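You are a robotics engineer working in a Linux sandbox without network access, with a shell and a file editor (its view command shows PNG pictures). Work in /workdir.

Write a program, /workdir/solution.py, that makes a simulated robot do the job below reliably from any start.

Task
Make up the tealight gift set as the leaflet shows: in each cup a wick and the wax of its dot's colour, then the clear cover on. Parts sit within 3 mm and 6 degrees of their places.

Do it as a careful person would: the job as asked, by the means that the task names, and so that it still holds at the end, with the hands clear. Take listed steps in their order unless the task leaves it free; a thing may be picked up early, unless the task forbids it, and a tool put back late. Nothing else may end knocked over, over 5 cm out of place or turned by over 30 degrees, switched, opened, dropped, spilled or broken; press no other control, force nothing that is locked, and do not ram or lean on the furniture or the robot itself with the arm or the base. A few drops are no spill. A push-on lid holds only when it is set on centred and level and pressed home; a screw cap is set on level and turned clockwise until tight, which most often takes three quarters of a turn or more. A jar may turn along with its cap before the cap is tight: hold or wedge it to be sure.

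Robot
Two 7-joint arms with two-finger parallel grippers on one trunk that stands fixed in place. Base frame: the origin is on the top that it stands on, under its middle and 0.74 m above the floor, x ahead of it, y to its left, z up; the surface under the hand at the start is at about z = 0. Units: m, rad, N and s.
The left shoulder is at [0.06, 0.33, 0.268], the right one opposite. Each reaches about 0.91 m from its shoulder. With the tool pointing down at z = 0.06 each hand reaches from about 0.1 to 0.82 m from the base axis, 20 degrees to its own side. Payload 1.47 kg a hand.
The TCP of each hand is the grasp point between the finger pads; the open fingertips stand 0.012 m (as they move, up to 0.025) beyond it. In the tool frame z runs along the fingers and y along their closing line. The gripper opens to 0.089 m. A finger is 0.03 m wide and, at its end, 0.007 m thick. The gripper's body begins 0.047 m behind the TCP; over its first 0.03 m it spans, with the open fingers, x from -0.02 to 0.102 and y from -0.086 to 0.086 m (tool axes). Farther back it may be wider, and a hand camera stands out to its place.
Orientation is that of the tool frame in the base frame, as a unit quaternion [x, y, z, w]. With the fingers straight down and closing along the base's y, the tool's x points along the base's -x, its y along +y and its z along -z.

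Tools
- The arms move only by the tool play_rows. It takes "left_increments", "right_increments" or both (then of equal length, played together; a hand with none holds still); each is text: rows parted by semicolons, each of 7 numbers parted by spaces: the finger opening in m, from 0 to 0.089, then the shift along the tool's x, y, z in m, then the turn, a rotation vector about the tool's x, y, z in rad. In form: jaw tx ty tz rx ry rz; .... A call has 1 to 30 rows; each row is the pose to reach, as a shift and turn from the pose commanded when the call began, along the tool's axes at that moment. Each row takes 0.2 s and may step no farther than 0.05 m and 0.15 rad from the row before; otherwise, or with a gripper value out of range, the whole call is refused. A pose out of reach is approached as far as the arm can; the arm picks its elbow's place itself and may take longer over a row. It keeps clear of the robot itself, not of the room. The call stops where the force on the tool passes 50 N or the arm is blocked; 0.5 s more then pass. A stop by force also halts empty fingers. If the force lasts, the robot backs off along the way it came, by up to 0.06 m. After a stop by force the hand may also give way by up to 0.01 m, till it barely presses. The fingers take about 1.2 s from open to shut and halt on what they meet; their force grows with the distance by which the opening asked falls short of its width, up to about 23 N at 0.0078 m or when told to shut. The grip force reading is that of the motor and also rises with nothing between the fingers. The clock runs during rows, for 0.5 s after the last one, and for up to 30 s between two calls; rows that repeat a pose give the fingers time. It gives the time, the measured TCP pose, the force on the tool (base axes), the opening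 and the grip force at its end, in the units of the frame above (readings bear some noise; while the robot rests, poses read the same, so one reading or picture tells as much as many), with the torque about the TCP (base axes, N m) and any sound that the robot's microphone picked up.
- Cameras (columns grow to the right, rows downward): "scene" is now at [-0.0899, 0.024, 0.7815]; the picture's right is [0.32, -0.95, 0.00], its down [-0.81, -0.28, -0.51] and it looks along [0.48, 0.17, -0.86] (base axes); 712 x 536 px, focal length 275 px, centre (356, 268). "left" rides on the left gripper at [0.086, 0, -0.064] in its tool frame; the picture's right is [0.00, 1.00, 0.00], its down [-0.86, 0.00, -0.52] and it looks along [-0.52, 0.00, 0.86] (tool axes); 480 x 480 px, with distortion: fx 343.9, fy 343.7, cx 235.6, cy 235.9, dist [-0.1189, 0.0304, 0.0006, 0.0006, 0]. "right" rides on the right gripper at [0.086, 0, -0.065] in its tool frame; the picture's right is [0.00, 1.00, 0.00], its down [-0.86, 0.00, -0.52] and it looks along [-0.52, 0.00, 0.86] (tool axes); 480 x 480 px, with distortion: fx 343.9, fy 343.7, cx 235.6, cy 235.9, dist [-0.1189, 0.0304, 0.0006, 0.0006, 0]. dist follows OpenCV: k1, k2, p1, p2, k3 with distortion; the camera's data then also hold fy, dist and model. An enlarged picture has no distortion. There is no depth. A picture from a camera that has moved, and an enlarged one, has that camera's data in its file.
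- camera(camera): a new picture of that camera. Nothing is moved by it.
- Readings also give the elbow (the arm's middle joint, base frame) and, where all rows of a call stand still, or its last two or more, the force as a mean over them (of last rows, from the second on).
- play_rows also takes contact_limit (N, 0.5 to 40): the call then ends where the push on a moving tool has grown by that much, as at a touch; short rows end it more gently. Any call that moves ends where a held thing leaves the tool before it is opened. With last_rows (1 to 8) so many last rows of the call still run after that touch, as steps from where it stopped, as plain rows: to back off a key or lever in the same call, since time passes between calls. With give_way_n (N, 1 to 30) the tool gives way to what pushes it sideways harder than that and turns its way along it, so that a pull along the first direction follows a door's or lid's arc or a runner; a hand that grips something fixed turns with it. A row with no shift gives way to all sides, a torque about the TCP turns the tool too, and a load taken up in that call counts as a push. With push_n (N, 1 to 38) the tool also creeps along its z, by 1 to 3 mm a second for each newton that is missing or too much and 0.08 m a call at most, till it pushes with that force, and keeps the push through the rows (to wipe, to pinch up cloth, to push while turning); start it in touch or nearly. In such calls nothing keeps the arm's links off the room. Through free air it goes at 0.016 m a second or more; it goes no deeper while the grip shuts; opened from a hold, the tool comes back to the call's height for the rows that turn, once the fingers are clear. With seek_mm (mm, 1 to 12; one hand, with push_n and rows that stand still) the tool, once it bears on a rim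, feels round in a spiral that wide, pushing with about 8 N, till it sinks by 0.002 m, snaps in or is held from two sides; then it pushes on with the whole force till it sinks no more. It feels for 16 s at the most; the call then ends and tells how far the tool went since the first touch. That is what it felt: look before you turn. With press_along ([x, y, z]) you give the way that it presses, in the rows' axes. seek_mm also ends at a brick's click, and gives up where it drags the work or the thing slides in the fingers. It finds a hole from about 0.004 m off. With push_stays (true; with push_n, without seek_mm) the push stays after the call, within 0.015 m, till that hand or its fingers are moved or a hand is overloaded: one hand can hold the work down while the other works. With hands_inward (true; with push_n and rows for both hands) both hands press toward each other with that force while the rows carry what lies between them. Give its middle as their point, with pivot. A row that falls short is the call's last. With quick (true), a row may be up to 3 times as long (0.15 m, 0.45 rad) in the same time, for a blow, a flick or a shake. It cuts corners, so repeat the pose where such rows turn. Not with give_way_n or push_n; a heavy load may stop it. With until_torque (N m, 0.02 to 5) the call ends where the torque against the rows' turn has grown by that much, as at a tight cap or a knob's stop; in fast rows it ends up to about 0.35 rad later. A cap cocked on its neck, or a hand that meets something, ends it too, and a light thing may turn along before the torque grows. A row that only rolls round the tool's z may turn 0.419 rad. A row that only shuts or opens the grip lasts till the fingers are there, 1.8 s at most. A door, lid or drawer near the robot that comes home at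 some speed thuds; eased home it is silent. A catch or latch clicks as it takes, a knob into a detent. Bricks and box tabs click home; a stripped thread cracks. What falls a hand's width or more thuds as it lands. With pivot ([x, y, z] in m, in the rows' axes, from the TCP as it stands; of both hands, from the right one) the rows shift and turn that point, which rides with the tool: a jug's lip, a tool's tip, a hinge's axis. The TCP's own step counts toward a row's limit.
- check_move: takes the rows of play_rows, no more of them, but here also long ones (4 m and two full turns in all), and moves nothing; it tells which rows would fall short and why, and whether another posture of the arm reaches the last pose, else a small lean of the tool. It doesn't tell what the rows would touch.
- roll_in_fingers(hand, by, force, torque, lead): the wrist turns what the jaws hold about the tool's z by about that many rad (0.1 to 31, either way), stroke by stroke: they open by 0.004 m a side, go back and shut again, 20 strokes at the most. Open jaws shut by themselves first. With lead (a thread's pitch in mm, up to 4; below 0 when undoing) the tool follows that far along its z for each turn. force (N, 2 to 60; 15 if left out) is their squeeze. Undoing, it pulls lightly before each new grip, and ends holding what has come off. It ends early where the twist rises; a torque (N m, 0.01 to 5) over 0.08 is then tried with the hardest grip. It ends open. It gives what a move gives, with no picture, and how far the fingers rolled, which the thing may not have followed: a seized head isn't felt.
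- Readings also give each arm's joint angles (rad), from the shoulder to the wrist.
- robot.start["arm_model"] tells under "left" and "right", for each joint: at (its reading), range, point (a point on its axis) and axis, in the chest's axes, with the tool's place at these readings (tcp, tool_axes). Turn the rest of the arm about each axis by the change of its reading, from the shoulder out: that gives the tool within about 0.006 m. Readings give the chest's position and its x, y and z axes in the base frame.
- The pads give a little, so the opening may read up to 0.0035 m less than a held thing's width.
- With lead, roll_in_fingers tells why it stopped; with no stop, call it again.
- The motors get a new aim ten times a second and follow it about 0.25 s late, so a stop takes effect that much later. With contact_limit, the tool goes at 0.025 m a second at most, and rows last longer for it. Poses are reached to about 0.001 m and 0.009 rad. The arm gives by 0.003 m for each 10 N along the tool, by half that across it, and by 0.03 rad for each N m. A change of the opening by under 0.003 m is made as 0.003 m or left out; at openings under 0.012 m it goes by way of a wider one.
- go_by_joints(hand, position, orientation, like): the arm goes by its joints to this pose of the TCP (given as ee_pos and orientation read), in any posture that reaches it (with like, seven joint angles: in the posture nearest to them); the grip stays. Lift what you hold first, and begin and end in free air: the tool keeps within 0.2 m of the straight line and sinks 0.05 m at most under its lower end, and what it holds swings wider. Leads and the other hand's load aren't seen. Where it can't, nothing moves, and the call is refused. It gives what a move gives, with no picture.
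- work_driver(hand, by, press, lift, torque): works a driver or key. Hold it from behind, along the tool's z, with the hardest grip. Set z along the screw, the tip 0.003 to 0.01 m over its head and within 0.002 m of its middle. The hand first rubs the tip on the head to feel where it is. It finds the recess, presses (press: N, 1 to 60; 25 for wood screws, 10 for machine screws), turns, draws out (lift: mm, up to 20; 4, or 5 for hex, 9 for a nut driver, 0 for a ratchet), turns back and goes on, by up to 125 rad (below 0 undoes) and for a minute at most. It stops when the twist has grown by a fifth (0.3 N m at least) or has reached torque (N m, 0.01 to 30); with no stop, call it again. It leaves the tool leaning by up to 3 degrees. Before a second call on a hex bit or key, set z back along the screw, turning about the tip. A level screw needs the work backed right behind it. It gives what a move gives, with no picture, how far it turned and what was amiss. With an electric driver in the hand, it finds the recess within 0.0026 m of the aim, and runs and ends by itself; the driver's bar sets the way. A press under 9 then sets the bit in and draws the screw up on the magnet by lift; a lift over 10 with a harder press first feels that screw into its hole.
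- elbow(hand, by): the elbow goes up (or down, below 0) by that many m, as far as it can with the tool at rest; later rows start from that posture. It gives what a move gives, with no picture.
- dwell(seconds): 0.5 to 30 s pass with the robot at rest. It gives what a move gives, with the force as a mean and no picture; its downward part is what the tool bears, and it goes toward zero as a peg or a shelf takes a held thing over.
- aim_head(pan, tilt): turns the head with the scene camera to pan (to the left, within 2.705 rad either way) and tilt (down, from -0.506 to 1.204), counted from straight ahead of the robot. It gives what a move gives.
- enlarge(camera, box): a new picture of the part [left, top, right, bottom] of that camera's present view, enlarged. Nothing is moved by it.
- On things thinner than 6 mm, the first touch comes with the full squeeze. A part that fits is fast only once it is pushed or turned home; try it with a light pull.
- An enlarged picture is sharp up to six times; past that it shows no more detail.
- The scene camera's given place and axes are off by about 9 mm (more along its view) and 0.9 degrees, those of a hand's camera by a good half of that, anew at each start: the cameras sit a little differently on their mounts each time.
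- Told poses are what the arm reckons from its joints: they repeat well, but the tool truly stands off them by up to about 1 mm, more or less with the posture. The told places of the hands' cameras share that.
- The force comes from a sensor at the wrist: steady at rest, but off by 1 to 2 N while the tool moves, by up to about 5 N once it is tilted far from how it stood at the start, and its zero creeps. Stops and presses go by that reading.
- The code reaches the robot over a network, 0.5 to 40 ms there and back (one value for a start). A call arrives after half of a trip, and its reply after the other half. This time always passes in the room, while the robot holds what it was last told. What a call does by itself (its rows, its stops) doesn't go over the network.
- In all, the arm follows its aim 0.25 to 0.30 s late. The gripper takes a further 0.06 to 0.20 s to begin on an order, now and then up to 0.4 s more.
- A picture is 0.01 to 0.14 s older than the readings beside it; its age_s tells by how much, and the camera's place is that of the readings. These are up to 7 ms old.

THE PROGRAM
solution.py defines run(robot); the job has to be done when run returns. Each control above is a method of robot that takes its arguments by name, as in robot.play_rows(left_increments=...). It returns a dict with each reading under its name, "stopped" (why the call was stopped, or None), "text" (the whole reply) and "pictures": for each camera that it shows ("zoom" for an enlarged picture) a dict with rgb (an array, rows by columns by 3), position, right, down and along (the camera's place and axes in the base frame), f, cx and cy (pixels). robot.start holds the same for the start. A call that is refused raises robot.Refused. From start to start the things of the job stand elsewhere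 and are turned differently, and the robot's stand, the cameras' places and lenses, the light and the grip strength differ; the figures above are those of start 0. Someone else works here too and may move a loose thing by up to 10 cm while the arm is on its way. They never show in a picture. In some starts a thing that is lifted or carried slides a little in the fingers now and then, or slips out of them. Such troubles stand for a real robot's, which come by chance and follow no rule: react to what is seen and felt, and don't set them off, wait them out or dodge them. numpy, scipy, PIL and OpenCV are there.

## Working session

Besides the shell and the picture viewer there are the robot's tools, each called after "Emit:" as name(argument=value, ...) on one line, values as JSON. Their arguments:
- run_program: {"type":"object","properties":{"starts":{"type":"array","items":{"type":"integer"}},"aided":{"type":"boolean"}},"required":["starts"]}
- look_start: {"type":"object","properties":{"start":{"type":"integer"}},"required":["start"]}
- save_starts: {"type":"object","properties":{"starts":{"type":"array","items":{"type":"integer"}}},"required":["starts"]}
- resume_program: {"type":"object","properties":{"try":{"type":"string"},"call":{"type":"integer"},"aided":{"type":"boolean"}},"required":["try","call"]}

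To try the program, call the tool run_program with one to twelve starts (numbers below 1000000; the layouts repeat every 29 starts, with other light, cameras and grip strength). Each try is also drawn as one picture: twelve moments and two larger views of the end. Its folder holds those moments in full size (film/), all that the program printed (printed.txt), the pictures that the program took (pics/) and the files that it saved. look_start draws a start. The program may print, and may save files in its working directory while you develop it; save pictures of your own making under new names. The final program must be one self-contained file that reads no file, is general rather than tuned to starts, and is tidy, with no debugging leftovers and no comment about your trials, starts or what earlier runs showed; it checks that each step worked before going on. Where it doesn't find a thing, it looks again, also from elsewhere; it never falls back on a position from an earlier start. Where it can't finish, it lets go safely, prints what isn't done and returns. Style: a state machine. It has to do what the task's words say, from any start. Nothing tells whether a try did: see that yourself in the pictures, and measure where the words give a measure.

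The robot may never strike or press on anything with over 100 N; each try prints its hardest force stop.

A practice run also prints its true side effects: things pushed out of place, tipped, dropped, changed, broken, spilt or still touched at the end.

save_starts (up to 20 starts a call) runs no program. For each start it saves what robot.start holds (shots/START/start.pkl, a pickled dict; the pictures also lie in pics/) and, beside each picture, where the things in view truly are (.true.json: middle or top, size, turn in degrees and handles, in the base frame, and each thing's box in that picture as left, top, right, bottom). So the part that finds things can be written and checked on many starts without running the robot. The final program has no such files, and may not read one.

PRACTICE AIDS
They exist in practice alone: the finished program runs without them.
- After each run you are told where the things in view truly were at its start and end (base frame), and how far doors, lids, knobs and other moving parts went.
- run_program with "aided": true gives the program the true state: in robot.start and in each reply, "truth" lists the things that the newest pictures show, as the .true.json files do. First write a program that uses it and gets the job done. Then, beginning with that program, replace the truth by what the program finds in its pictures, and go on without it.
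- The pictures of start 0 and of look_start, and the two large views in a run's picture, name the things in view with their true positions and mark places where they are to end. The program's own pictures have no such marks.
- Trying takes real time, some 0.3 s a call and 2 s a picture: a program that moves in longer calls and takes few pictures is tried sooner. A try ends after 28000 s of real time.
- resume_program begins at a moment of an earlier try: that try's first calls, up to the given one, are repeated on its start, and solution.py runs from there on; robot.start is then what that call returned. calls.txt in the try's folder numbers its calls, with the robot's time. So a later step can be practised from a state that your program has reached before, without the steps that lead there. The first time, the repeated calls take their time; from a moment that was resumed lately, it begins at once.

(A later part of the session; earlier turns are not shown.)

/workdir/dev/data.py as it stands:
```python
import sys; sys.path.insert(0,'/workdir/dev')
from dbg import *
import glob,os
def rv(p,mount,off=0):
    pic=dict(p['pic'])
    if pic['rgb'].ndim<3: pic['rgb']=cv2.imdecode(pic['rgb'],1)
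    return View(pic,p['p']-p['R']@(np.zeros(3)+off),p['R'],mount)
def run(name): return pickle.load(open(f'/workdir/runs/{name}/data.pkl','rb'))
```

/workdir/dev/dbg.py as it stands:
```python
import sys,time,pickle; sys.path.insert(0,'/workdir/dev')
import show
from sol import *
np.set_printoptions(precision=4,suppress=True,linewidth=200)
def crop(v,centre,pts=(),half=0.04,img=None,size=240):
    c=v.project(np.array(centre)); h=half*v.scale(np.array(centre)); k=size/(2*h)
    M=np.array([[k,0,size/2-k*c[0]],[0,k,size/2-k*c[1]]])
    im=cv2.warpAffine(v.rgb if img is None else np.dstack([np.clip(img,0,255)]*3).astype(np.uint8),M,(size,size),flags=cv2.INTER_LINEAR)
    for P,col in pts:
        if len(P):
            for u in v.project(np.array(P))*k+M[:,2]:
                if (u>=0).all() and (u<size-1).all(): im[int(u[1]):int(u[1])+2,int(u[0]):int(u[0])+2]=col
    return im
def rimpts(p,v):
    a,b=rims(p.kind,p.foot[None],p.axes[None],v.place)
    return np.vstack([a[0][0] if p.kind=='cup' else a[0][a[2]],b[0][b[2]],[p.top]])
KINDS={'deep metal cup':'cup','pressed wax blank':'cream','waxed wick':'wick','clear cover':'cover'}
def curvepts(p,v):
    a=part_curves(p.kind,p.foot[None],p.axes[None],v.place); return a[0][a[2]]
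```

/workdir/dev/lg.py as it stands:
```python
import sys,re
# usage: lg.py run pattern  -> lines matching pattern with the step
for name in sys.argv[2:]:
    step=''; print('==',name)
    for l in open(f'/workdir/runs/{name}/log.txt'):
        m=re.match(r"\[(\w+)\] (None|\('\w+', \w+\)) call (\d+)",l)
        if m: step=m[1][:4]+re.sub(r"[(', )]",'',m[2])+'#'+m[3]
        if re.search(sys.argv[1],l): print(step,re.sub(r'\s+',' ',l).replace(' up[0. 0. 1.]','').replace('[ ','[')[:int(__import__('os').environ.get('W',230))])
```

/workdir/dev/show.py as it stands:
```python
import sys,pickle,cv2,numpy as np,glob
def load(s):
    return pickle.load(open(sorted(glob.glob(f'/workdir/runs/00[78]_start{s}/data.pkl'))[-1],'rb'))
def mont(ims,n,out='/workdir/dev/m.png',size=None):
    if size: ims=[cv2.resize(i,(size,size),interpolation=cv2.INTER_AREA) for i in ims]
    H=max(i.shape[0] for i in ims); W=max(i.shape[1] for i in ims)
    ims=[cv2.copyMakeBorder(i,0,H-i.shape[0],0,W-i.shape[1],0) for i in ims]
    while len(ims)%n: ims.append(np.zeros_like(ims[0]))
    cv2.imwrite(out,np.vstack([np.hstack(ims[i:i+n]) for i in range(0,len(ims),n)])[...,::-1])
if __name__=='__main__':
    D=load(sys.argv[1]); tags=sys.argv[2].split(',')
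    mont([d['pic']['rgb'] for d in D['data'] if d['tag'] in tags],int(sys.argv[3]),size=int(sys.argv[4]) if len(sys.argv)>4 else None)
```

```bash
cd /workdir && cat src/g_room.py; sed -n 1,205p src/b_view.py
```

```text
# ---------------------------------------------------------------- the cover and the things round the work

ROOM = np.array([[0.0, -0.44], [0.76, 1.0]])
BASKET, BASKET_CORNER, BASKET_RIM, BASKET_LOAD = (0.15, 0.115), 0.025, 0.085, 0.15
LEAFLET, LEAFLET_TOP = (0.21, 0.0965), 0.265
OTHER_TOP = 0.045
HAZE = np.float32([-13, -13, 2.5])


def outside(*excess):
    """Distance from a solid, given by how far points lie beyond each of its bounds; negative inside."""
    return np.sqrt(sum(np.maximum(e, 0) ** 2 for e in excess)) + np.minimum(np.maximum.reduce(excess), 0)


def slab(pose, half_x, half_y, top):
    """The distance function of a block that stands on the table."""
    def distance(points):
        u, v, z = np.moveaxis(local(pose, points), -1, 0)
        return outside(np.abs(u) - half_x, np.abs(v) - half_y, z - top)
    return distance


def tent(pose):
    """The distance function of the leaflet, which stands on the table like a roof."""
    def distance(points):
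        u, v, z = np.moveaxis(local(pose, points), -1, 0)
        u, v, slope = np.abs(u) - LEAFLET[0] - 0.007, np.abs(v) - LEAFLET[1] - 0.007, LEAFLET_TOP / LEAFLET[1]
        return np.maximum(outside(u, v, z - LEAFLET_TOP - 0.01), (z + slope * v) / np.hypot(1, slope))
    return distance


def basket_wall(u, v):
    return outside(np.abs(u) - BASKET[0] + BASKET_CORNER, np.abs(v) - BASKET[1] + BASKET_CORNER) - BASKET_CORNER


def tub(pose):
    """The distance function of the basket, with the washing heaped up in it."""
    def distance(points):
        u, v, z = np.moveaxis(local(pose, points), -1, 0)
        side, slope = basket_wall(u, v) - 0.001, 1.3
        return np.maximum(outside(side, z - BASKET_LOAD), (z - BASKET_RIM - 0.002 + slope * side) / np.hypot(1, slope))
    return distance


def best_matches(image, cells, weights, reach, count):
    """Poses (x, y, yaw) where the pattern weights(u, v) best matches a map, for a pattern like after half a turn."""
    step = cells[1, 0, 0] - cells[0, 0, 0]
    offsets = table_cells(np.outer([-1, 1], [1, 1]) * (reach // step) * step + [[0], [1e-6]], step)
    yaws = np.arange(0, np.pi, step / reach)
    scores = np.array([cv2.filter2D(np.float32(image), -1, np.float32(weights(*np.moveaxis(
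        offsets @ rot("z", yaw)[:2, :2], -1, 0))), borderType=cv2.BORDER_CONSTANT) for yaw in yaws])
    best, poses = scores.max(0), []
    for _ in range(count):
        i, j = np.unravel_index(best.argmax(), best.shape)
        poses.append(np.r_[cells[i, j], yaws[scores[:, i, j].argmax()]])
        best[np.linalg.norm(cells - cells[i, j], axis=2) < reach / 3] = -np.inf
    return poses


def leaflet_weights(u, v):
    gap = outside(np.abs(u) - LEAFLET[0], np.abs(v) - LEAFLET[1])
    return -np.sign(gap) * (np.abs(gap) < 0.02)


def rim_weights(u, v):
    gap = basket_wall(u, v) + 0.0015
    return np.exp(-(gap / 0.004) ** 2) - 0.4 * np.exp(-(gap / 0.01) ** 2)


def polish(score, pose, reach, steps=2):
    """Searches ever finer grids for the flat pose with the best score; returns both."""
    for _ in range(5):
        shifts = np.linspace(-reach, reach, 2 * steps + 1)
        poses = pose + grid(shifts, shifts, np.linspace(-3, 3, 5) * min(reach, 0.01))
        reach, steps = reach / 2, 2
        scores = score(poses)
        pose = poses[scores.argmax()]
    return scores.max(), pose


def all_placed(poses, points):
    return points @ rot("z", poses[:, 2]).transpose(0, 2, 1) + (poses * [1, 1, 0])[:, None]


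def step_across(views, images, poses, inner, outer):
    """For each pose, the mean fall of the images from inner points to outer ones, up to 1."""
    total, count = np.zeros((2, len(poses)))
    for view, image in zip(views, images):
        if not view.shows(view.project(placed(poses[0], inner))).any():
            continue
        a, b = (view.project(all_placed(poses, points)) for points in (inner, outer))
        seen = view.shows(a) & view.shows(b)
        total += (np.tanh(sample(image, a) - sample(image, b)) * seen).sum(1)
        count += seen.sum(1)
    return total / (count + len(inner) / 2)


def loop(half_x, half_y, z, grow, corner=0.0):
    """Points along a rectangle that is grown outward, without its corners."""
    x, y = np.linspace(corner - half_x, half_x - corner, 14), np.linspace(corner - half_y, half_y - corner, 10)
    return np.vstack([grid(x, [-half_y - grow, half_y + grow], [z]), grid([-half_x - grow, half_x + grow], y, [z])])


def flat_pose(part):
    return np.r_[part.foot[:2], np.arctan2(part.axes[1, 0], part.axes[0, 0])]


def haze_contrast(view, feet, axes, gap):
    """Sum of the fall in haze across the outlines of covers, and the number of points seen."""
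    points, tangents, visible = cover_outline(feet, axes, view.place)
    pixels, across = normals(view, points, tangents)
    across *= np.sign(((pixels - pixels.mean(1, keepdims=True)) * across).sum(2, keepdims=True)) * gap * view.scale(feet[0])
    seen = visible & view.shows(pixels + across)
    fall = (sample(view.tones, pixels - across) - sample(view.tones, pixels + across)) @ HAZE
    return (np.tanh(fall) * seen).sum(1), seen.sum(1)


def label_contrast(view, feet, axes, gap):
    """How well the edges of the label show on covers, brown from the front and faint from behind, and the points seen."""
    def pixels(half):
        return view.project(grid([-half, half], np.linspace(-0.022, 0.022, 6), [SIZES["cover"][1]]) @ axes.transpose(0, 2, 1) + feet[:, None])

    label, beside = pixels(LABEL_HALF_LENGTH - gap), pixels(LABEL_HALF_LENGTH + gap)
    facing = (unit(view.place - feet - axes[:, :, 2] * SIZES["cover"][1]) * axes[:, :, 2]).sum(1, keepdims=True)
    change = sample(view.tones, label) - sample(view.tones, beside)
    brown, faint = np.tanh(change @ [4, 4, 0]), np.tanh(np.linalg.norm(change * EDGE_GAIN, axis=2) / 0.06 - 0.6)
    seen = view.shows(label) & view.shows(beside) & (np.abs(facing) > 0.2)
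    return (np.where(facing > 0, 2 * brown - 1, faint * (brown < 0.7)) * seen).sum(1), seen.sum(1)


def ink_side(views, cover):
    """Positive where the label's bold heading lies on the side of it that the cover's axes say."""
    heading = grid(np.linspace(-0.02, 0.02, 30), np.linspace(0.003, 0.013, 8), [SIZES["cover"][1]])
    pairs = [(view, view.project(np.array([heading * [1, -1, 1], heading]) @ cover.axes.T + cover.foot)) for view in views]
    return sum((np.tanh(np.subtract(*sample(view.light, pixels))) * view.shows(pixels).all(0)).sum() for view, pixels in pairs)


def fit_cover(views, guess):
    """The cover near a guess, on whichever face it rests; a sure find scores over 0.6."""
    views = facing_views(views, guess.middle[:2])
    if not views:
        return guess

    def score(feet, axes, gap):
        haze, seen = np.sum([haze_contrast(view, feet, axes, gap) for view in views], 0)
        label, shown = np.sum([label_contrast(view, feet, axes, max(gap, 0.0015)) for view in views], 0)
        askew = np.sqrt(np.abs(1 - np.abs(axes[:, 2, 1:]).max(1) ** 2))
        return haze / (seen + 10) + 0.25 * label / (shown + 8) - 40 * afloat("cover", feet, axes) - 0.1 * askew

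    def search(feet, axes, sizes):
        return climb("cover", score, feet, axes, [(max(size, 0.001), size * 0.7, size * np.array([60, 15, 10])) for size in sizes], 0.5)

    def rolled(box, rolls):
        axes = (box.axes @ rot("x", np.array(rolls))).repeat(27, 0)
        return np.tile(box.middle + grid(*[[0, -0.003, 0.003]] * 3), (len(rolls), 1)) - axes[:, :, 2] * COVER_HALVES[2], axes

    level = rot("z", flat_pose(guess)[2]) @ rot("y", np.array([0, -0.2, 0.2]))
    box = search(*resting("cover", guess.middle[:2], 0.02, 0.005, level, 0.5), (0.007, 0.005))
    if box.score < 0.7 * FAINT:
        return box
    box = search(*rolled(box, np.arange(12) * np.pi / 12), (0.004, 0.003, 0.002, 0.0015))
    faces = [search(*rolled(box, [quarter * np.pi / 2]), (0.002, 0.0015, 0.001, 0.0005)) for quarter in range(4)]
    cover = max(faces, key=lambda part: part.score)
    return replace(cover, axes=cover.axes @ rot("z", np.pi * (ink_side(views, cover) < 0)))


def cover_guesses(views, area, taken):
    """Flat poses where the views show a hazy bar, with or without a warm label; taken(points) tells where tall things are."""
    def weights(labelled, u, v):
        body = outside(np.abs(u) - COVER_HALF_LENGTH, np.abs(v) - SIZES["cover"][0])
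        label = (body < 0) & (np.abs(u) < LABEL_HALF_LENGTH) & labelled
        around = (body > 0.006) & (body < 0.018)
        hazy = (body < 0) & ~label
        return (5 * label + around) / (5 * label + around).sum() - hazy / hazy.sum()

    cells = table_cells(area, 0.004)
    free = ~ndimage.binary_dilation(taken(np.dstack([cells, np.full(cells.shape[:2], 0.065)])), iterations=7)
    wood = wood_tones(views)
    images = [np.where(np.abs(view.tint) < 0.15, np.clip(view.warmth - wood[0] - wood[1], -0.2, 0), -0.1) for view in views]
    return [pose for labelled, level, count in ((True, 0.052, 2), (False, 0.03, 5))
            for pose in best_matches(mosaic(views, images, cells, level, free), cells, partial(weights, labelled), 0.13, count)]


def wood_tones(views):
    cells = table_cells(WORK_AREA, 0.01)
    return np.median(np.concatenate([flat[seen] for flat, seen in (flatten(v, v.tones, cells, 0) for v in views)]), 0)


def find_boards(views, wood):
    """The cork boards, as (pose, half length, half width)."""
    cells = table_cells(WORK_AREA)
    images = [np.sign(cv2.blur(view.warmth, (5, 5)) - wood[0] - wood[1] - 0.2) for view in views]
    cork = np.uint8(mosaic(views, images, cells, BOARD_TOP) > 0)
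    count, labels = cv2.connectedComponents(cv2.morphologyEx(cork, cv2.MORPH_OPEN, round_kernel(0.016 / MAP_STEP)))
    boards = []
    for patch in (cells[labels == i] for i in range(1, count)):
        if len(patch) * MAP_STEP ** 2 > 0.004:
            middle, size, angle = cv2.minAreaRect(np.float32(patch * 1000))
            boards.append((np.r_[np.array(middle) / 1000, np.radians(angle)], *(np.array(size) / 2000 + MAP_STEP / 2)))
    return boards


def distance_to(part, points):
    radius, height = SIZES[part.kind]
    u, v, z = np.moveaxis((points - part.foot) @ part.axes, -1, 0)
    if part.kind == "cover":
        return outside(np.abs(u) - COVER_HALF_LENGTH, np.abs(v) - radius, np.abs(z - height / 2) - height / 2)
    across = np.hypot(u, v)
    if part.kind == "wick":
        return np.minimum(outside(across - radius, np.abs(z - DISC_HEIGHT / 2) - DISC_HEIGHT / 2),
                          outside(across - STEM_RADIUS, np.abs(z - height / 2) - height / 2))
    return outside(across - radius, np.abs(z - height / 2) - height / 2)


def find_obstacles(views, wood, known):
    """Distance functions of the leaflet, the basket and whatever else hides the table but isn't known."""
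    cells = table_cells(ROOM, 0.005)
    pale = [np.tanh((wood[0] + wood[1] - 0.09 - cv2.blur(view.warmth, (3, 3))) / 0.05) for view in views]
    grey = [np.where(view.hues < 0, image, 0) for view, image in zip(views, pale)]
    found = []

    def unexplained(images, z):
        points = np.dstack([cells, np.full(cells.shape[:2], 0.012)])
        free = np.min([distance(points) for distance in [known, *found]], 0) > 0.012
        return np.where(free, mosaic(views, images, cells, z), -1)

    def leaflet_score(poses):
        return step_across(views, grey, poses, loop(*LEAFLET, 0, -0.004), loop(*LEAFLET, 0, 0.004))

    def rim_score(poses):
        rim = loop(*BASKET, BASKET_RIM, -0.0015, 0.03)
        return sum(step_across(views, bright, poses, rim, loop(*BASKET, BASKET_RIM, grow, 0.03)) for grow in (-0.006, 0.003)) / 2

    guess = best_matches(unexplained(grey, 0), cells, leaflet_weights, 0.26, 1)[0]
    score, pose = polish(leaflet_score, guess, 0.012, 3)
    if score > 0.2:
        found.append(tent(pose))
    bright = [view.paleness for view in views]
    ridges = [cv2.blur(np.tanh(pale_detail(view, 0.011)), (5, 5)) * (image > 0) for view, image in zip(views, grey)]
    guesses = best_matches(np.maximum(unexplained(ridges, BASKET_RIM), 0), cells, rim_weights, 0.2, 3)
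    score, pose = max((polish(rim_score, guess, 0.006, 3) for guess in guesses), key=lambda fit: fit[0])
    if score > 0.2:
        found.append(tub(pose))
    rest = cv2.morphologyEx(np.uint8(unexplained(pale, 0.01) > 0.6), cv2.MORPH_OPEN, round_kernel(11))
    gaps = np.float32(ndimage.distance_transform_edt(1 - rest) * 0.005) if rest.any() else np.ones(rest.shape, np.float32)

    def others(points):
        index = np.clip((points[..., :2] - ROOM[0]) / 0.005, 0, np.array(gaps.shape) - 1)
        return outside(sample(gaps, index[..., ::-1]) - 0.005, points[..., 2] - OTHER_TOP)

    return found + [others]


# ---------------------------------------------------------------- pictures

CAMERA_PLACE = np.array([0.086, 0, -0.0645])
CAMERA_AXES = rot("y", -0.5434) @ rot("z", np.pi / 2)
PALENESS = np.float32([-6, -6, 3])


class View:
    """A picture of the hand camera, with the tool's told pose. `mount` is the shared correction of the camera's seat."""

    def __init__(self, picture, place, axes, mount):
        self.rgb, self.mount = picture["rgb"], mount
        self.told_place, self.told_axes = place + axes @ CAMERA_PLACE, axes @ CAMERA_AXES
        self.focal = np.array([picture["f"], picture.get("fy", picture["f"])], float)
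        self.middle = np.array([picture["cx"], picture["cy"]], float)
        self.dist = np.array(picture.get("dist", np.zeros(5)), float)
        self.size, self.floor = np.array(self.rgb.shape[1::-1]), -np.inf

    @property
    def place(self):
        return self.told_place + self.told_axes @ self.mount[:3]

    @property
    def axes(self):
        return self.told_axes @ turn(self.mount[3:])

    def within(self, place, axes):
        """The same view, with its camera given in the frame (place, axes)."""
        view = copy(self)
        view.told_place, view.told_axes = (self.told_place - place) @ axes, axes.T @ self.told_axes
        return view

    def above(self, level):
        """The same view, with what lies under a level counted as hidden."""
        view = copy(self)
        view.floor = level
        return view

    def without(self, points):
        """The same view, with the hull of these points counted as hidden."""
        view = copy(self)
        hull = cv2.convexHull(self.project(points).astype(np.int32))
        view.open = cv2.fillConvexPoly(self.open.copy(), hull, 0)
        return view

    def past(self, solids):
        """The same view, with all counted as hidden that tall solids hide of the table."""
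        view = copy(self)
        pixels = grid(*(np.linspace(2, n - 2, 120) for n in self.size))
        rays = np.array([self.on_level(pixels, z) for z in (0.05, 0.065, 0.085, 0.11, 0.14, 0.18)])
        clear = np.min([solid(rays) for solid in solids], (0, 1)) > 0.003
        view.open = self.open * cv2.resize(np.float32(clear.reshape(120, 120).T), self.open.shape[::-1])
        return view

    def whole(self):
        """The same view, with nothing counted as hidden."""
        view = copy(self)
        view.open = np.ones_like(self.open)
        return view

    @cached_property
    def tones(self):
        """Per pixel log R/G and log G/B, which shadows leave alone, and log brightness."""
        r, g, b = cv2.split(np.log(cv2.GaussianBlur(self.rgb.astype(np.float32), (0, 0), 0.7) + 4))
        return cv2.merge([r - g, g - b, (r + g + b) / 3])

    @cached_property
    def warmth(self):
        return self.tones[..., 0] + self.tones[..., 1]

    @cached_property
    def tint(self):
        """About 0 for wood, cork, grey and cream; high for pink and purple, low for teal."""
        return self.tones[..., 0] - 0.6 * self.tones[..., 1]

    @cached_property
    def light(self):
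        return self.tones[..., 2].copy()

    @cached_property
    def paleness(self):
        return self.tones @ PALENESS

    @cached_property
    def hues(self):
        return hue_of(self.tones)

    def project(self, points):
        q = (points - self.place) @ self.axes
        xy = np.clip(q[..., :2] / np.maximum(q[..., 2:], 1e-3), -1.3, 1.3)
        if self.dist.any():
            k1, k2, p1, p2, k3 = self.dist
            x, y = xy[..., 0], xy[..., 1]
            r = x * x + y * y
            gain = 1 + r * (k1 + r * (k2 + r * k3))
            xy = np.stack([x * gain + 2 * p1 * x * y + p2 * (r + 2 * x * x),
                           y * gain + 2 * p2 * x * y + p1 * (r + 2 * y * y)], -1)
        return xy * self.focal + self.middle

    def on_level(self, pixels, z):
        """Where the pixels' rays meet the level z."""
        matrix = np.array([[self.focal[0], 0, self.middle[0]], [0, self.focal[1], self.middle[1]], [0, 0, 1]])
        xy = cv2.undistortPoints(np.array(pixels, float).reshape(-1, 1, 2), matrix, self.dist).reshape(-1, 2)
        rays = np.c_[xy, np.ones(len(xy))] @ self.axes.T
        return self.place + rays * (z - self.place[2]) / np.minimum(rays[:, 2:], -1e-3)

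    def scale(self, point):
        """Pixels per metre at a point."""
        return self.focal[0] / max((point - self.place) @ self.axes[:, 2], 0.02)

    @cached_property
    def table_scale(self):
        return self.scale(self.on_level(self.size / 2, 0.015)[0])

    def box_round(self, point, radius):
        """The square of the picture round a point, as (left, top, right, bottom)."""
        half = min(radius * self.scale(point), self.size.min() / 2)
        middle = np.clip(self.project(point), half, self.size - half)
        return np.r_[middle - half, middle + half].round().astype(int).tolist()

    def shows(self, pixels):
        return sample(self.open, pixels) > 0.99

    @cached_property
    def open(self):
        """1 where the scene shows, 0 where the black gripper may be in the way."""
        dark = (cv2.blur(self.rgb.max(2), (5, 5)) < 62).astype(np.uint8)
        disc = round_kernel(self.focal[0] / 31)
        return 1 - cv2.dilate(cv2.morphologyEx(dark, cv2.MORPH_OPEN, disc), disc).astype(np.float32)


def round_kernel(size):
    return cv2.getStructuringElement(cv2.MORPH_ELLIPSE, (int(size) | 1, int(size) | 1))


def hue_of(tones):
    """Index into WAXES of the strong colour that each tone shows, or -1."""
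    u, v = tones[..., 0], tones[..., 1]
    return np.select([u < -0.2, (v < -0.07) & (u > 0.1) & (u + v > 0.03), (v < -0.1) & (u > 0.08)],
                     [2, 0, 1], -1).astype(np.int8)


def sample(image, pixels):
    """Bilinear reading of an image, 0 outside it."""
    flat = np.asarray(pixels, np.float32).reshape(-1, 2)
    width = 1024
    padded = np.zeros((len(flat) // width + 1, width, 2), np.float32)
    padded.reshape(-1, 2)[:len(flat)] = flat
    values = cv2.remap(image, padded, None, cv2.INTER_LINEAR).reshape((-1,) + image.shape[2:])
    return values[:len(flat)].reshape(np.shape(pixels)[:-1] + image.shape[2:])


EDGE_GAIN = np.array([2.0, 2.0, 1.0])


def normals(view, points, tangents):
    """A curve's pixels, and its normals there: outward for a loop that runs anticlockwise as seen."""
    pixels = view.project(points)
    along = unit(view.project(points + 1e-4 * tangents) - pixels)
    return pixels, along[..., ::-1] * [-1, 1]


def nearest_edges(view, points, tangents, reach):
    """The strongest edge within `reach` (m) across a curve: its pixels, normals and which are sound."""
    pixels, across = normals(view, points, tangents)
    span = max(reach * view.scale(points.mean(0)), 1.75) + 1
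    steps = np.arange(-span, span + 0.01, 0.25)
    probes = pixels[:, None] + across[:, None] * steps[:, None]
    slope = ndimage.gaussian_filter1d(sample(view.tones, probes), 2.5, axis=1, order=1, mode="nearest")
    strength = 4 * np.linalg.norm(slope * EDGE_GAIN, axis=2)
    peak = strength[:, 3:-3].argmax(1) + 3
    before, at, after = (strength[np.arange(len(peak)), peak + k] for k in (-1, 0, 1))
    offset = steps[peak] + 0.125 * np.clip((before - after) / (before - 2 * at + after - 1e-9), -1, 1)
    sound = (at > 0.015) & (at >= before) & (at >= after) & view.shows(probes[:, [0, -1]]).all(1)
    return pixels + across * offset[:, None], across, sound


def fit_edges(views, curves, guess, reaches, stiffness):
    """Fits the parameters of curves(parameters, view) to the edges in the views; `stiffness` draws them to zero.

    Returns them with the share of the visible curve that lies on an edge.
    """
    x, prior, share = np.array(guess, float), np.diag(np.square(stiffness)), 0.0
    for reach in reaches if views else ():
        found = []
        for view in views:
            points, tangents, visible = curves(x, view)
            pixels, across, sound = nearest_edges(view, points, tangents, reach)
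            seen = visible & view.shows(view.project(points)) & (points[:, 2] > view.floor)
            found.append((pixels, across, sound & seen, seen, view.scale(points.mean(0))))

        def misses(y):
            return np.concatenate([((view.project(curves(y, view)[0]) - pixels) * across).sum(1)[used] / scale
                                   for view, (pixels, across, used, _, scale) in zip(views, found)]) * 1000

        miss, step = misses(x), np.zeros(len(x))
        slope = np.column_stack([(misses(x + nudge) - miss) / 1e-5 for nudge in 1e-5 * np.eye(len(x))])
        for _ in range(10):
            weighted = slope.T / (1 + ((miss + slope @ step) / max(0.15, 250 * reach)) ** 2)
            step = -np.linalg.solve(weighted @ slope + prior + 9 * np.eye(len(x)), weighted @ miss + prior @ x)
        x = x + step
        share = (np.abs(misses(x)) < 0.35).sum() / max(sum(f[3].sum() for f in found), 1)
    return x, share
```

```bash
cd /workdir/dev && ls runs 2>/dev/null | head -3; ls ../runs | tail -12; cat drop.py; cat toff.py; W=220 python3 lg.py 'SETBACK|stop:|located|pick|sunk|shift' 020_start251 | sed -n 1,80p | grep -n -i -B3 -A1 "met something" | head -60
```

```text
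019_start205
019_start213
019_start230
020_start244
020_start247
020_start248
020_start249
020_start251
020_start254
020_start255
020_start257
020_start258

CAP=4500
class DropMachine(SpyMachine):
    drops=0
    def insert(s):
        if s.drops>=2 or s.step[0]!='cover': return super().insert()
        if not s.drops: s.rng=np.random.default_rng(int(abs(s.scene.holder[0])*1e6))
        s.drops+=1
        for _ in range(200):
            spots=s.scene.free_spots(); onh=s.rng.random()<0.4
            spot=placed(s.scene.holder,s.rng.normal(size=3)*[0.03,0.02,0]) if onh else spots[s.rng.integers(len(spots))]
            z,roll=s.rng.uniform(0.125,0.2),s.rng.choice([0,0,0.3,0.8,1.0])*s.rng.choice([-1,1])*(not onh)
            axes=(rot('z',s.scene.holder[2]+s.rng.integers(2)*np.pi+s.rng.normal()*0.4 if onh else s.rng.uniform(0,6.28))@rot('x',roll)@DOWN)[None]; places=np.r_[spot[:2],z][None]
            pose=s.planner.easiest(places,axes,s.scene.crowding(s.spheres(),places,axes,0.01),3)
            if pose.joints is not None: break
        s.travel(pose); s.arm.grip(0.089); s.held=None; s.setbacks.clear(); s.relays.clear(); s.planner.shunned.clear()
        print('   DROP',places[0].round(2),roll,onh,file=s.log); s.robot.dwell(seconds=1)
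        return s.survey
def run(robot):
    m=DropMachine(robot)
    try: m.run()
    except KeyboardInterrupt: print('CAP')
    finally: m.save()
    print('drops',m.drops,'calls',m.robot.n,'real',round(time.time()-m.t0))
from data import *
import sol
def machine(name,call,state=None):
    """offline machine at a recorded state"""
    D=run(name); L=D['data']; i=[k for k,d in enumerate(L) if d['call']==call and (state is None or d['state']==state)][0]; d=L[i]
    m=Machine(type('R',(),dict(start=D['start']))); m.mount[:]=D['mount']
    m.sweep=[rv(p,m.mount) for p in [e for e in L[:i] if e['state']=='survey' and len(e['pics'])>5][-1]['pics']]
    sc=m.scene; sc.holder=d['holder']; m.colours=d['colours']; m.step=d['step']
    st=[e for e in L[:i+1] if e['state']=='choose'][-1]
    sc.loose=[Part(*p) for p in [e for e in L[:i+1] if e['state']=='choose' and L[L.index(e)-1]['state'] in('take_stock','search_holder')][-1]['loose']] if 0 else [Part(*p) for p in d['loose']]
    sc.seated={k:Part(*p) for k,p in d['seated'].items()}
    j=max(k for k in range(i+1) if L[k]['state']=='choose' and L[k-1]['state'] in('take_stock','search_holder'))
    keep=sc.loose; sc.loose=[Part(*p) for p in L[j]['loose']]; m.map_obstacles(); sc.loose=keep
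    if d['part']: m.part=min(sc.loose,key=lambda p:np.linalg.norm(p.foot-d['part'][1])) if sc.loose else None
    m.held=d['held'] and Part(*d['held'])
    q=[mv for e in L[:i] for mv in e.get('moves',[])][-1][2]; m.arm.joints=q; m.arm.place,m.arm.axes=(v[0] for v in m.arm.model.forward(q)[:2])
    return m,d
if __name__=='__main__':
    for a in sys.argv[1:]:
        name,call=a.split(':'); m,d=machine(name,int(call),'grasp'); t=time.time()
        pose=m.planner.picking(m.part,m.seat(m.step)); print(a,m.part.middle,pose.place,pose.cost,None if pose.joints is None else (pose.axes[:,2],pose.joints),round(time.time()-t))
        if pose.joints is not None:
            m.arm.width=approach_opening(m.part.kind)
            r=m.planner.route(m.planner.beside(pose,-APPROACH*pose.axes[:,2]),m.spheres()); print('route',r and len(r), r and m.planner.path(r)[0][::6].round(2).tolist())
28-locawick0#429  located <wick [315.1 632. 4.4] up[0.95 0.24 -0.17] t100 s0.83 err[1.1 -0. 0.4] t99> 
29-graswick0#437  pick [0.3041 0.616 0.0318] [-0.2221 0.2103 -0.9521] 5.125 <wick [-6. -19. 27.] up[-0. -1. 0.] t90 s0.83> 
30-graswick0#437  shift [0.0003 -0.0001 0. ] 0.643 
31:graswick0#437  !! SETBACK the fingers met something w 0.0143 
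32-locawick0#511  located <wick [315.1 631.4 4.4] up[0.95 0.25 -0.17] t100 s0.83 err[1.1 -0.6 0.4] t99> 
33-graswick0#519  pick [0.3042 0.6154 0.0318] [-0.2235 0.2098 -0.9519] 4.409 <wick [-6. -19. 27.] up[-0. -1. -0.] t90 s0.83> 
34-graswick0#519  shift [0.0002 0.0002 0. ] 0.556 
35:graswick0#519  !! SETBACK the fingers met something w 0.014 
36-locawick0#592  located <wick [314.9 631.7 4.4] up[0.95 0.24 -0.17] t100 s0.82 err[0.9 -0.3 0.4] t99> 
37-graswick0#600  pick [0.304 0.6157 0.0318] [-0.2225 0.2103 -0.952 ] 5.713 <wick [-6. -19. 27.] up[-0. -1. 0.] t90 s0.82> 
38-graswick0#600  shift [0.0002 -0.0003 0. ] 0.623 
39:graswick0#600  !! SETBACK the fingers met something w 0.0149 
40-locawick0#676  located <wick [315.1 631.7 4.4] up[0.95 0.25 -0.17] t100 s0.82 err[1.1 -0.3 0.4] t99> 
41-graswick0#684  pick [0.3041 0.6156 0.0317] [-0.2211 0.2103 -0.9523] 6.560 <wick [-6. -19. 27.] up[-0. -1. -0.] t90 s0.82> 
42-graswick0#684  shift [-0.0002 0.0002 0. ] 0.539 
43:graswick0#684  !! SETBACK the fingers met something w 0.014 
44-locawick0#760  located <wick [314.9 632.3 4.3] up[0.96 0.24 -0.17] t100 s0.82 err[0.9 0.3 0.3] t99> 
45-graswick0#768  pick [0.3038 0.6163 0.0317] [-0.2188 0.2115 -0.9526] 6.096 <wick [-6. -19. 27.] up[-0. -1. 0.] t90 s0.82> 
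46-graswick0#768  shift [0.0002 -0.0003 0. ] 0.609 
47:graswick0#768  !! SETBACK the fingers met something w 0.0149 
48-locawick0#842  located <wick [315.1 631.9 4.4] up[0.96 0.24 -0.16] t99 s0.79 err[1.1 -0.1 0.4] t99> 
49-graswick0#850  pick [0.3037 0.6159 0.0316] [-0.2105 0.2142 -0.9538] 3.346 <wick [-6. -19. 27.] up[-0. -1. -0.] t90 s0.79> 
50-graswick0#850  shift [0.0005 -0.0002 0. ] 0.621 
51:graswick0#850  !! SETBACK the fingers met something w 0.0149 
52-locawick0#923  located <wick [315.2 631.6 4.5] up[0.96 0.24 -0.16] t99 s0.79 err[1.2 -0.4 0.5] t99> 
```

```bash
cd /workdir/dev && cat spy.py | head -70; cat v1.py; grep -n "wick0#4[0-9][0-9]" ../runs/020_start251/log.txt | cut -c1-250 | head -20; awk '$1>=437 && $1<=452' ../runs/020_start251/calls.txt | cut -c1-260; python3 v1.py 480 020_start251:429 020_start251:437
```

```text
import pickle, time, traceback
np.set_printoptions(precision=4, suppress=True, linewidth=250)
NAMES={'deep metal cup':'cup','pressed wax blank':'wax','waxed wick':'wick','clear cover':'cover','tealight holder':'holder'}
CAP=3000
class SpyRobot:
    def __init__(s,robot,log): s.r=robot; s.start=robot.start; s.Refused=robot.Refused; s.log=log; s.truth=[]; s.n=0; s.last=robot.start
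    def __getattr__(s,name):
        def call(**k):
            s.n+=1
            try: o=getattr(s.r,name)(**k)
            except s.Refused as e: print(f'   #{s.n} {name} REFUSED',e,k if name!='play_rows' else '',file=s.log); raise
            if o.get('truth') is not None and name in('camera','enlarge'): s.truth=[t for t in o['truth'] if 'size' in t]
            if name in('camera','enlarge'): s.pic=o['pictures']['left' if name=='camera' else 'zoom']
            else: s.last=o
            snd=[l for l in o['text'].split('\n') if 'sound' in l.lower() or 'microphone' in l.lower()]
            if (o.get('stopped') and 'as much as was asked' not in o['stopped']) or snd or 'seek_mm' in k: print(f'   #{s.n} {name} stop:',str(o.get('stopped'))[:130],snd,'p',o.get('left_ee_pos'),'F',o.get('left_wrist_force'),'w',o.get('left_grip_width'),[l for l in o['text'].split('\n') if not l.startswith(('left_','right_','clock','chest','head'))] if 'seek_mm' in k else '',file=s.log)
            return o
        return call
class SpyMachine(Machine):
    def __init__(s,robot):
        s.log=open('log.txt','w',buffering=1); s.data=[]; s.state=None; s.t0=time.time()
        super().__init__(SpyRobot(robot,s.log))
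        for n in 'make_room survey calibrate take_stock seek_wicks choose locate grasp carry insert verify inspect search_holder set_down recover finish'.split():
            if hasattr(s,n): setattr(s,n,s.wrap(n,getattr(s,n)))
    def wrap(s,n,f):
        def g(*a):
            s.state=n; s.data.append(dict(state=n,step=s.step,call=s.robot.n,part=s.pk(s.part),held=s.pk(s.held),holder=s.scene.holder,loose=[s.pk(p) for p in s.scene.loose],seated={k:s.pk(p) for k,p in s.scene.seated.items()},pics=[],colours=s.colours))
            if n!='choose': print(f'[{n}] {s.step} call {s.robot.n} clock {s.robot.last["clock"]:.0f} real {time.time()-s.t0:.0f} cpu {time.process_time():.0f}',file=s.log)
            if time.time()-s.t0>CAP: raise KeyboardInterrupt
            try: r=f(*a)
            except Exception as e: print('  !! SETBACK' if isinstance(e,(Setback,s.robot.Refused)) else traceback.format_exc(),e,'w',s.arm.width,file=s.log); raise
            if n in('take_stock','seek_wicks','search_holder') and r==s.choose:
                T=[t for d in s.data[-5:] for p in d['pics'] for t in p['truth']]
                print('      loose',len(s.scene.loose),'missing',[k for k in SIZES if s.missing(k)>0],[s.fmt(p,T) for p in s.scene.loose if p.tilt>0.1 or 'err' not in s.fmt(p,T)],file=s.log)
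            return r
        return g
    def travel(s,goal):
        q0=s.arm.joints
        try: super().travel(goal)
        finally:
            if goal.joints is not None:
                r=s.arm.row_to(goal.place,goal.axes); d=np.abs(s.arm.joints-goal.joints)[3:].max()
                s.data[-1].setdefault('moves',[]).append((q0,goal.joints,s.arm.joints,goal.place,goal.axes,r))
                if d>1.3 or s.arm.joints[3]>3.12 or np.linalg.norm(r[:3])>0.004 or np.linalg.norm(r[3:])>0.02: print('   travel to',goal.place,'left',r,'q',s.arm.joints.round(2),'plan',goal.joints.round(2),file=s.log)
    def dump(s):
        if time.time()-getattr(s,'td',s.t0)>600: s.td=time.time(); s.save()
    def save(s): pickle.dump(dict(data=s.data,mount=s.mount,start={k:v for k,v in s.robot.start.items() if k!='pictures'}),open('data.pkl','wb'))
    def pk(s,p): return p and (p.kind,p.foot,p.axes,p.score)
    def snap(s,box=None):
        p0,R0=s.arm.place,s.arm.axes; v=super().snap(box); creep=s.arm.row_to(p0,R0)
        pic=dict(s.robot.pic); pic['rgb']=cv2.imencode('.png',pic['rgb'])[1]
        s.data[-1]['pics'].append(dict(pic=pic,p=s.arm.place,R=s.arm.axes,w=s.arm.width,truth=s.robot.truth,box=box,creep=creep,held=s.pk(s.held)))
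        return v
    def fmt(s,a,T=None):
        if isinstance(a,list): return '['+', '.join(s.fmt(x) for x in a)+']'
        if isinstance(a,Part):
            k='wax' if a.kind in WAXES else a.kind
            T=[t for t in (T or s.robot.truth) if NAMES.get(t['name'])==k]
            x=min(T,key=lambda t:np.linalg.norm(a.middle-t['centre'])) if T else None
            e=f" err{((a.middle-x['centre'])*1000).round(1)} t{x['tilt']}" if x and np.linalg.norm(a.middle-x['centre'])<0.02 else ''
            return f"<{a.kind} {(a.middle*1000).round(1)} up{a.up.round(2)} t{np.degrees(a.tilt):.0f} s{a.score:.2f}{e}>"
        if isinstance(a,float): return f'{a:.3f}'
        return str(a)
    def note(s,*a):
        extra=''
        if a[0] in('holder','calibrated'): extra=[(t['centre'],t['yaw']) for t in s.robot.truth if 'holder' in t['name']]
        if a[0]=='held': extra='world '+s.fmt(a[1].out_of(s.arm.place,s.arm.axes))+s.fmt(a[2].out_of(s.arm.place,s.arm.axes))
        print('  ',*[s.fmt(x) for x in a],extra,file=s.log)
from data import *
from show import mont
import sys
def pics(name,call,n=3,size=330,sel=None):
    D=run(name); d=[d for d in D['data'] if d['call']==call and d['pics']][0]
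    return D,d,[rv(p,D['mount']) for p in d['pics']]
if __name__=='__main__':
    ims=[]
    for a in sys.argv[2:]:
        name,call,*idx=a.split(':'); D,d,V=pics(name,int(call))
        ims+=[V[int(i)].rgb for i in idx[0].split(',')] if idx else [v.rgb for v in V]
    mont(ims,4,size=int(sys.argv[1]))
437 698.2 s enlarge
438 707.7 s play_rows
439 708.6 s play_rows
440 711.9 s play_rows
441 712.9 s dwell
442 712.9 s camera
443 713.9 s play_rows
444 716.1 s play_rows
445 717.0 s play_rows
446 717.9 s play_rows
447 719.1 s play_rows
448 720.2 s play_rows
449 724.9 s play_rows
450 729.2 s play_rows
451 731.0 s play_rows
452 731.9 s play_rows
```

View /workdir/dev/m.png

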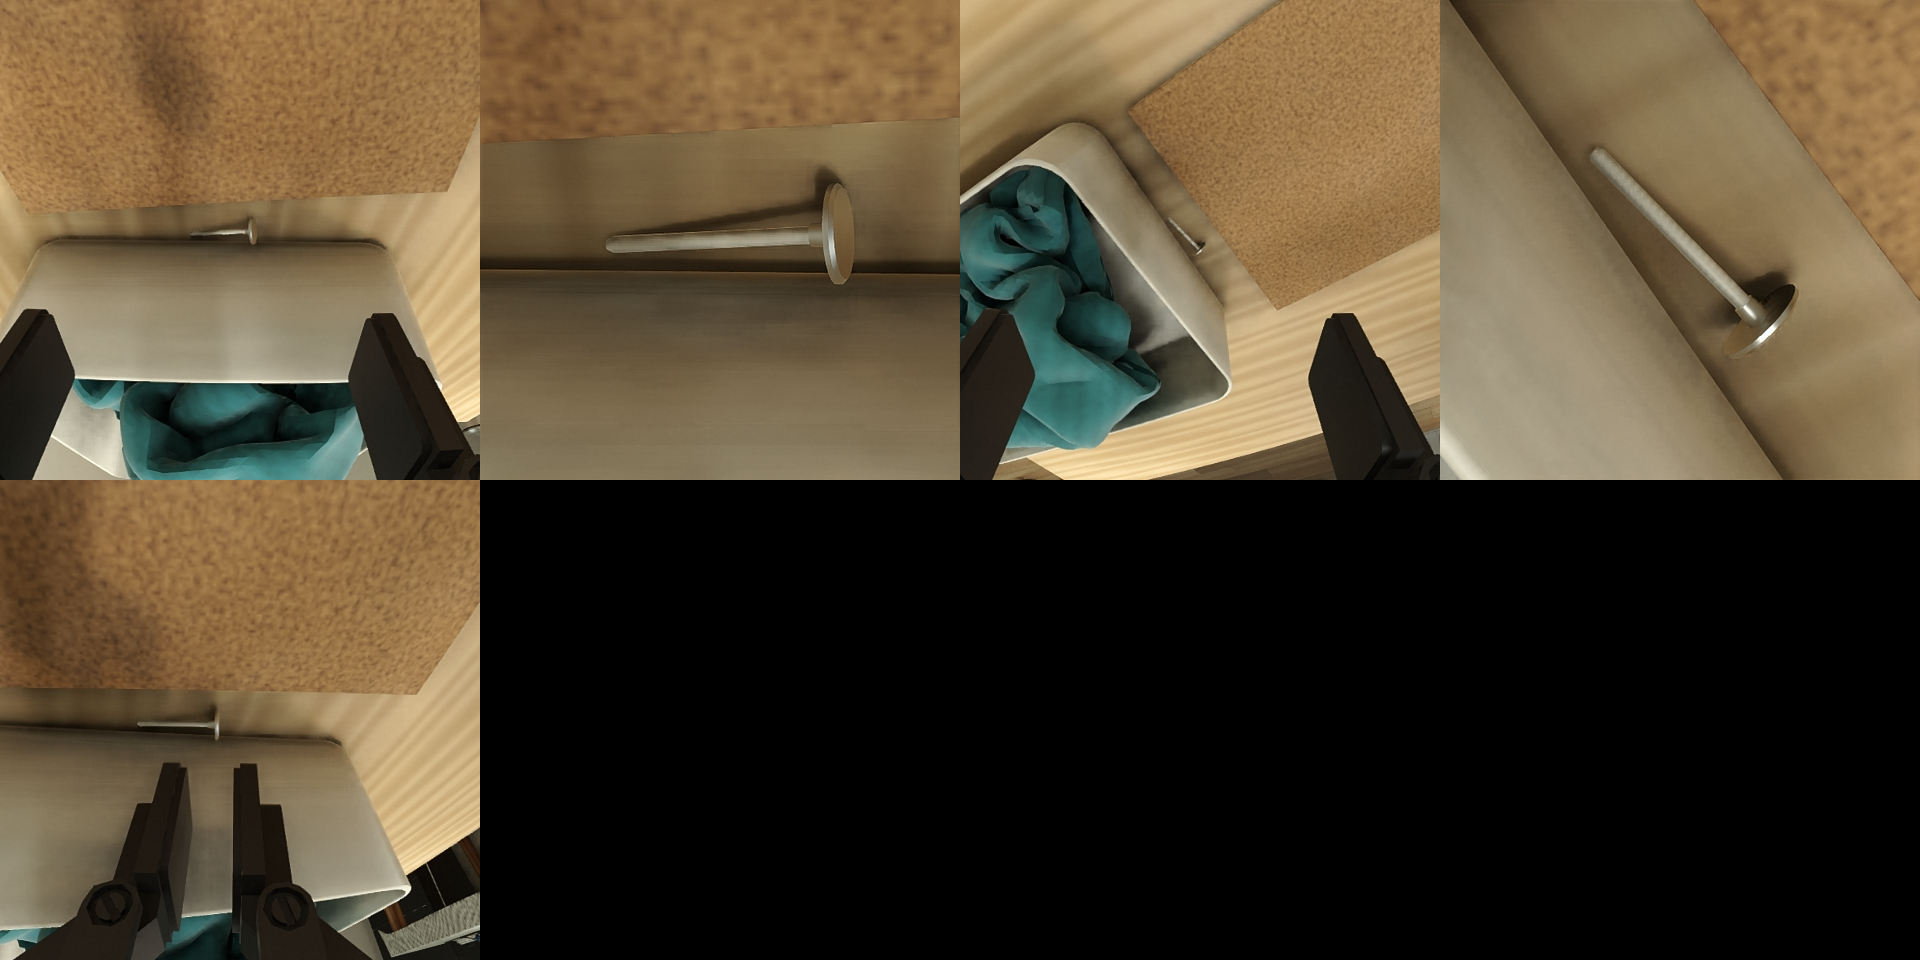

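```bash
cd /workdir/dev && grep -n -A8 "\[grasp\] ('wick', 0) call 437" ../runs/020_start251/log.txt | cut -c1-300; grep -n -E "pick|sunk|SETBACK|set down|\[(grasp|verify)" ../runs/020_start251/log.txt | sed -n '/call 850/,+14p' | cut -c1-200; python3 - <<'E'
from data import *
D=run('020_start251')
d=[d for d in D['data'] if d['call']==437 and d['pics']][0]
for t in d['pics'][0]['truth']: print(t['name'],t['centre'],t.get('tilt'),t.get('yaw'),t['size'])
E
```

```text
117:[grasp] ('wick', 0) call 437 clock 698 real 1078 cpu 221
118-   pick [0.3041 0.616  0.0318] [-0.2221  0.2103 -0.9521] 5.125 <wick [ -6. -19.  27.] up[-0. -1.  0.] t90 s0.83> 
119-   shift [ 0.0003 -0.0001  0.    ] 0.643 
120-  !! SETBACK the fingers met something w 0.0143
121-[recover] ('wick', 0) call 444 clock 716 real 1104 cpu 227
122-[survey] ('wick', 0) call 448 clock 720 real 1106 cpu 227
123-   holder [0.3004 0.2638 2.8712 0.0001] [0.601, 0.613] [([0.302, 0.269, 0.012], 165.0)]
124-[inspect] ('wick', 0) call 479 clock 758 real 1136 cpu 229
125-   examined ('wick', 0) 0.831 None None 
217:[grasp] ('wick', 0) call 850 clock 1373 real 2418 cpu 566
218:   pick [0.3037 0.6159 0.0316] [-0.2105  0.2142 -0.9538] 3.346 <wick [ -6. -19.  27.] up[-0. -1. -0.] t90 s0.79> 
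220:  !! SETBACK the fingers met something w 0.0149
237:[grasp] ('wick', 0) call 931 clock 1508 real 2605 cpu 631
238:   pick [0.3037 0.6148 0.0305] [-0.2512  0.4528 -0.8555] 6.897 <wick [  0. -19.  27.] up[-0. -1.  0.] t90 s0.79> 
242:   set down [0.3476 0.4804 0.0433] [ 0.1373 -0.0793 -0.9874] 3.883 <wick [335.  487.5  13.4] up[-0.86  0.49 -0.16] t99 s0.79> 
246:[grasp] ('wick', 0) call 959 clock 1557 real 2679 cpu 642
247:   pick [0.3277 0.4924 0.0349] [ 0.715  -0.4192 -0.5595] 2.491 <wick [-12.7  -0.   19.5] up[-0.68 -0.   -0.73] t137 s0.86> 
249:   sunk [-0.0003  0.0008  0.0006] 
252:   set down [0.3529 0.4772 0.0417] [-0.3894  0.2248 -0.8932] 0.786 <wick [335.  487.5  29.3] up[-0.24  0.14  0.96] t16 s0.86 err[ 0.  -0.5 16.3] t99> 
256:[grasp] ('wick', 0) call 989 clock 1616 real 2742 cpu 656
257:   pick [0.3409 0.4848 0.0592] [ 0.  0. -1.] 0.019 <wick [ 0.   0.  31.2] up[ 0.  0. -1.] t180 s0.90> 
264:[verify] ('wick', 0) call 1011 clock 1653 real 2800 cpu 667
269:[grasp] ('wax', 3) call 1027 clock 1673 real 2821 cpu 671
270:   pick [0.2619 0.1094 0.0459] [-0.1493 -0.056  -0.9872] 0.154 <teal [ 2.7 -0.  29.1] up[-0.3  -0.   -0.96] t163 s0.98> 
tealight holder [0.302, 0.269, 0.012] 0 165.0 [0.22, 0.074, 0.024]
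waxed wick [0.314, 0.632, 0.004] 99 77.0 [0.015, 0.014, 0.038]
pressed wax blank [0.319, 0.045, 0.021] 0 -91.0 [0.036, 0.036, 0.024]
pressed wax blank [0.297, -0.058, 0.021] 0 -71.0 [0.036, 0.036, 0.024]
deep metal cup [0.374, 0.244, 0.026] 0 31.0 [0.041, 0.041, 0.019]
pressed wax blank [0.346, 0.118, 0.012] 0 27.0 [0.036, 0.036, 0.024]
pressed wax blank [0.259, 0.106, 0.017] 18 -18.0 [0.036, 0.036, 0.024]
clear cover [0.397, -0.03, 0.032] 0 -90.0 [0.209, 0.053, 0.046]
cup board [0.319, 0.497, 0.005] 0 -85.0 [0.22, 0.22, 0.009]
washing basket [0.32, 0.79, 0.043] 0 -90.0 [0.3, 0.23, 0.085]
gift set leaflet [0.586, 0.306, 0.133] 0 -94.0 [0.42, 0.193, 0.265]
```

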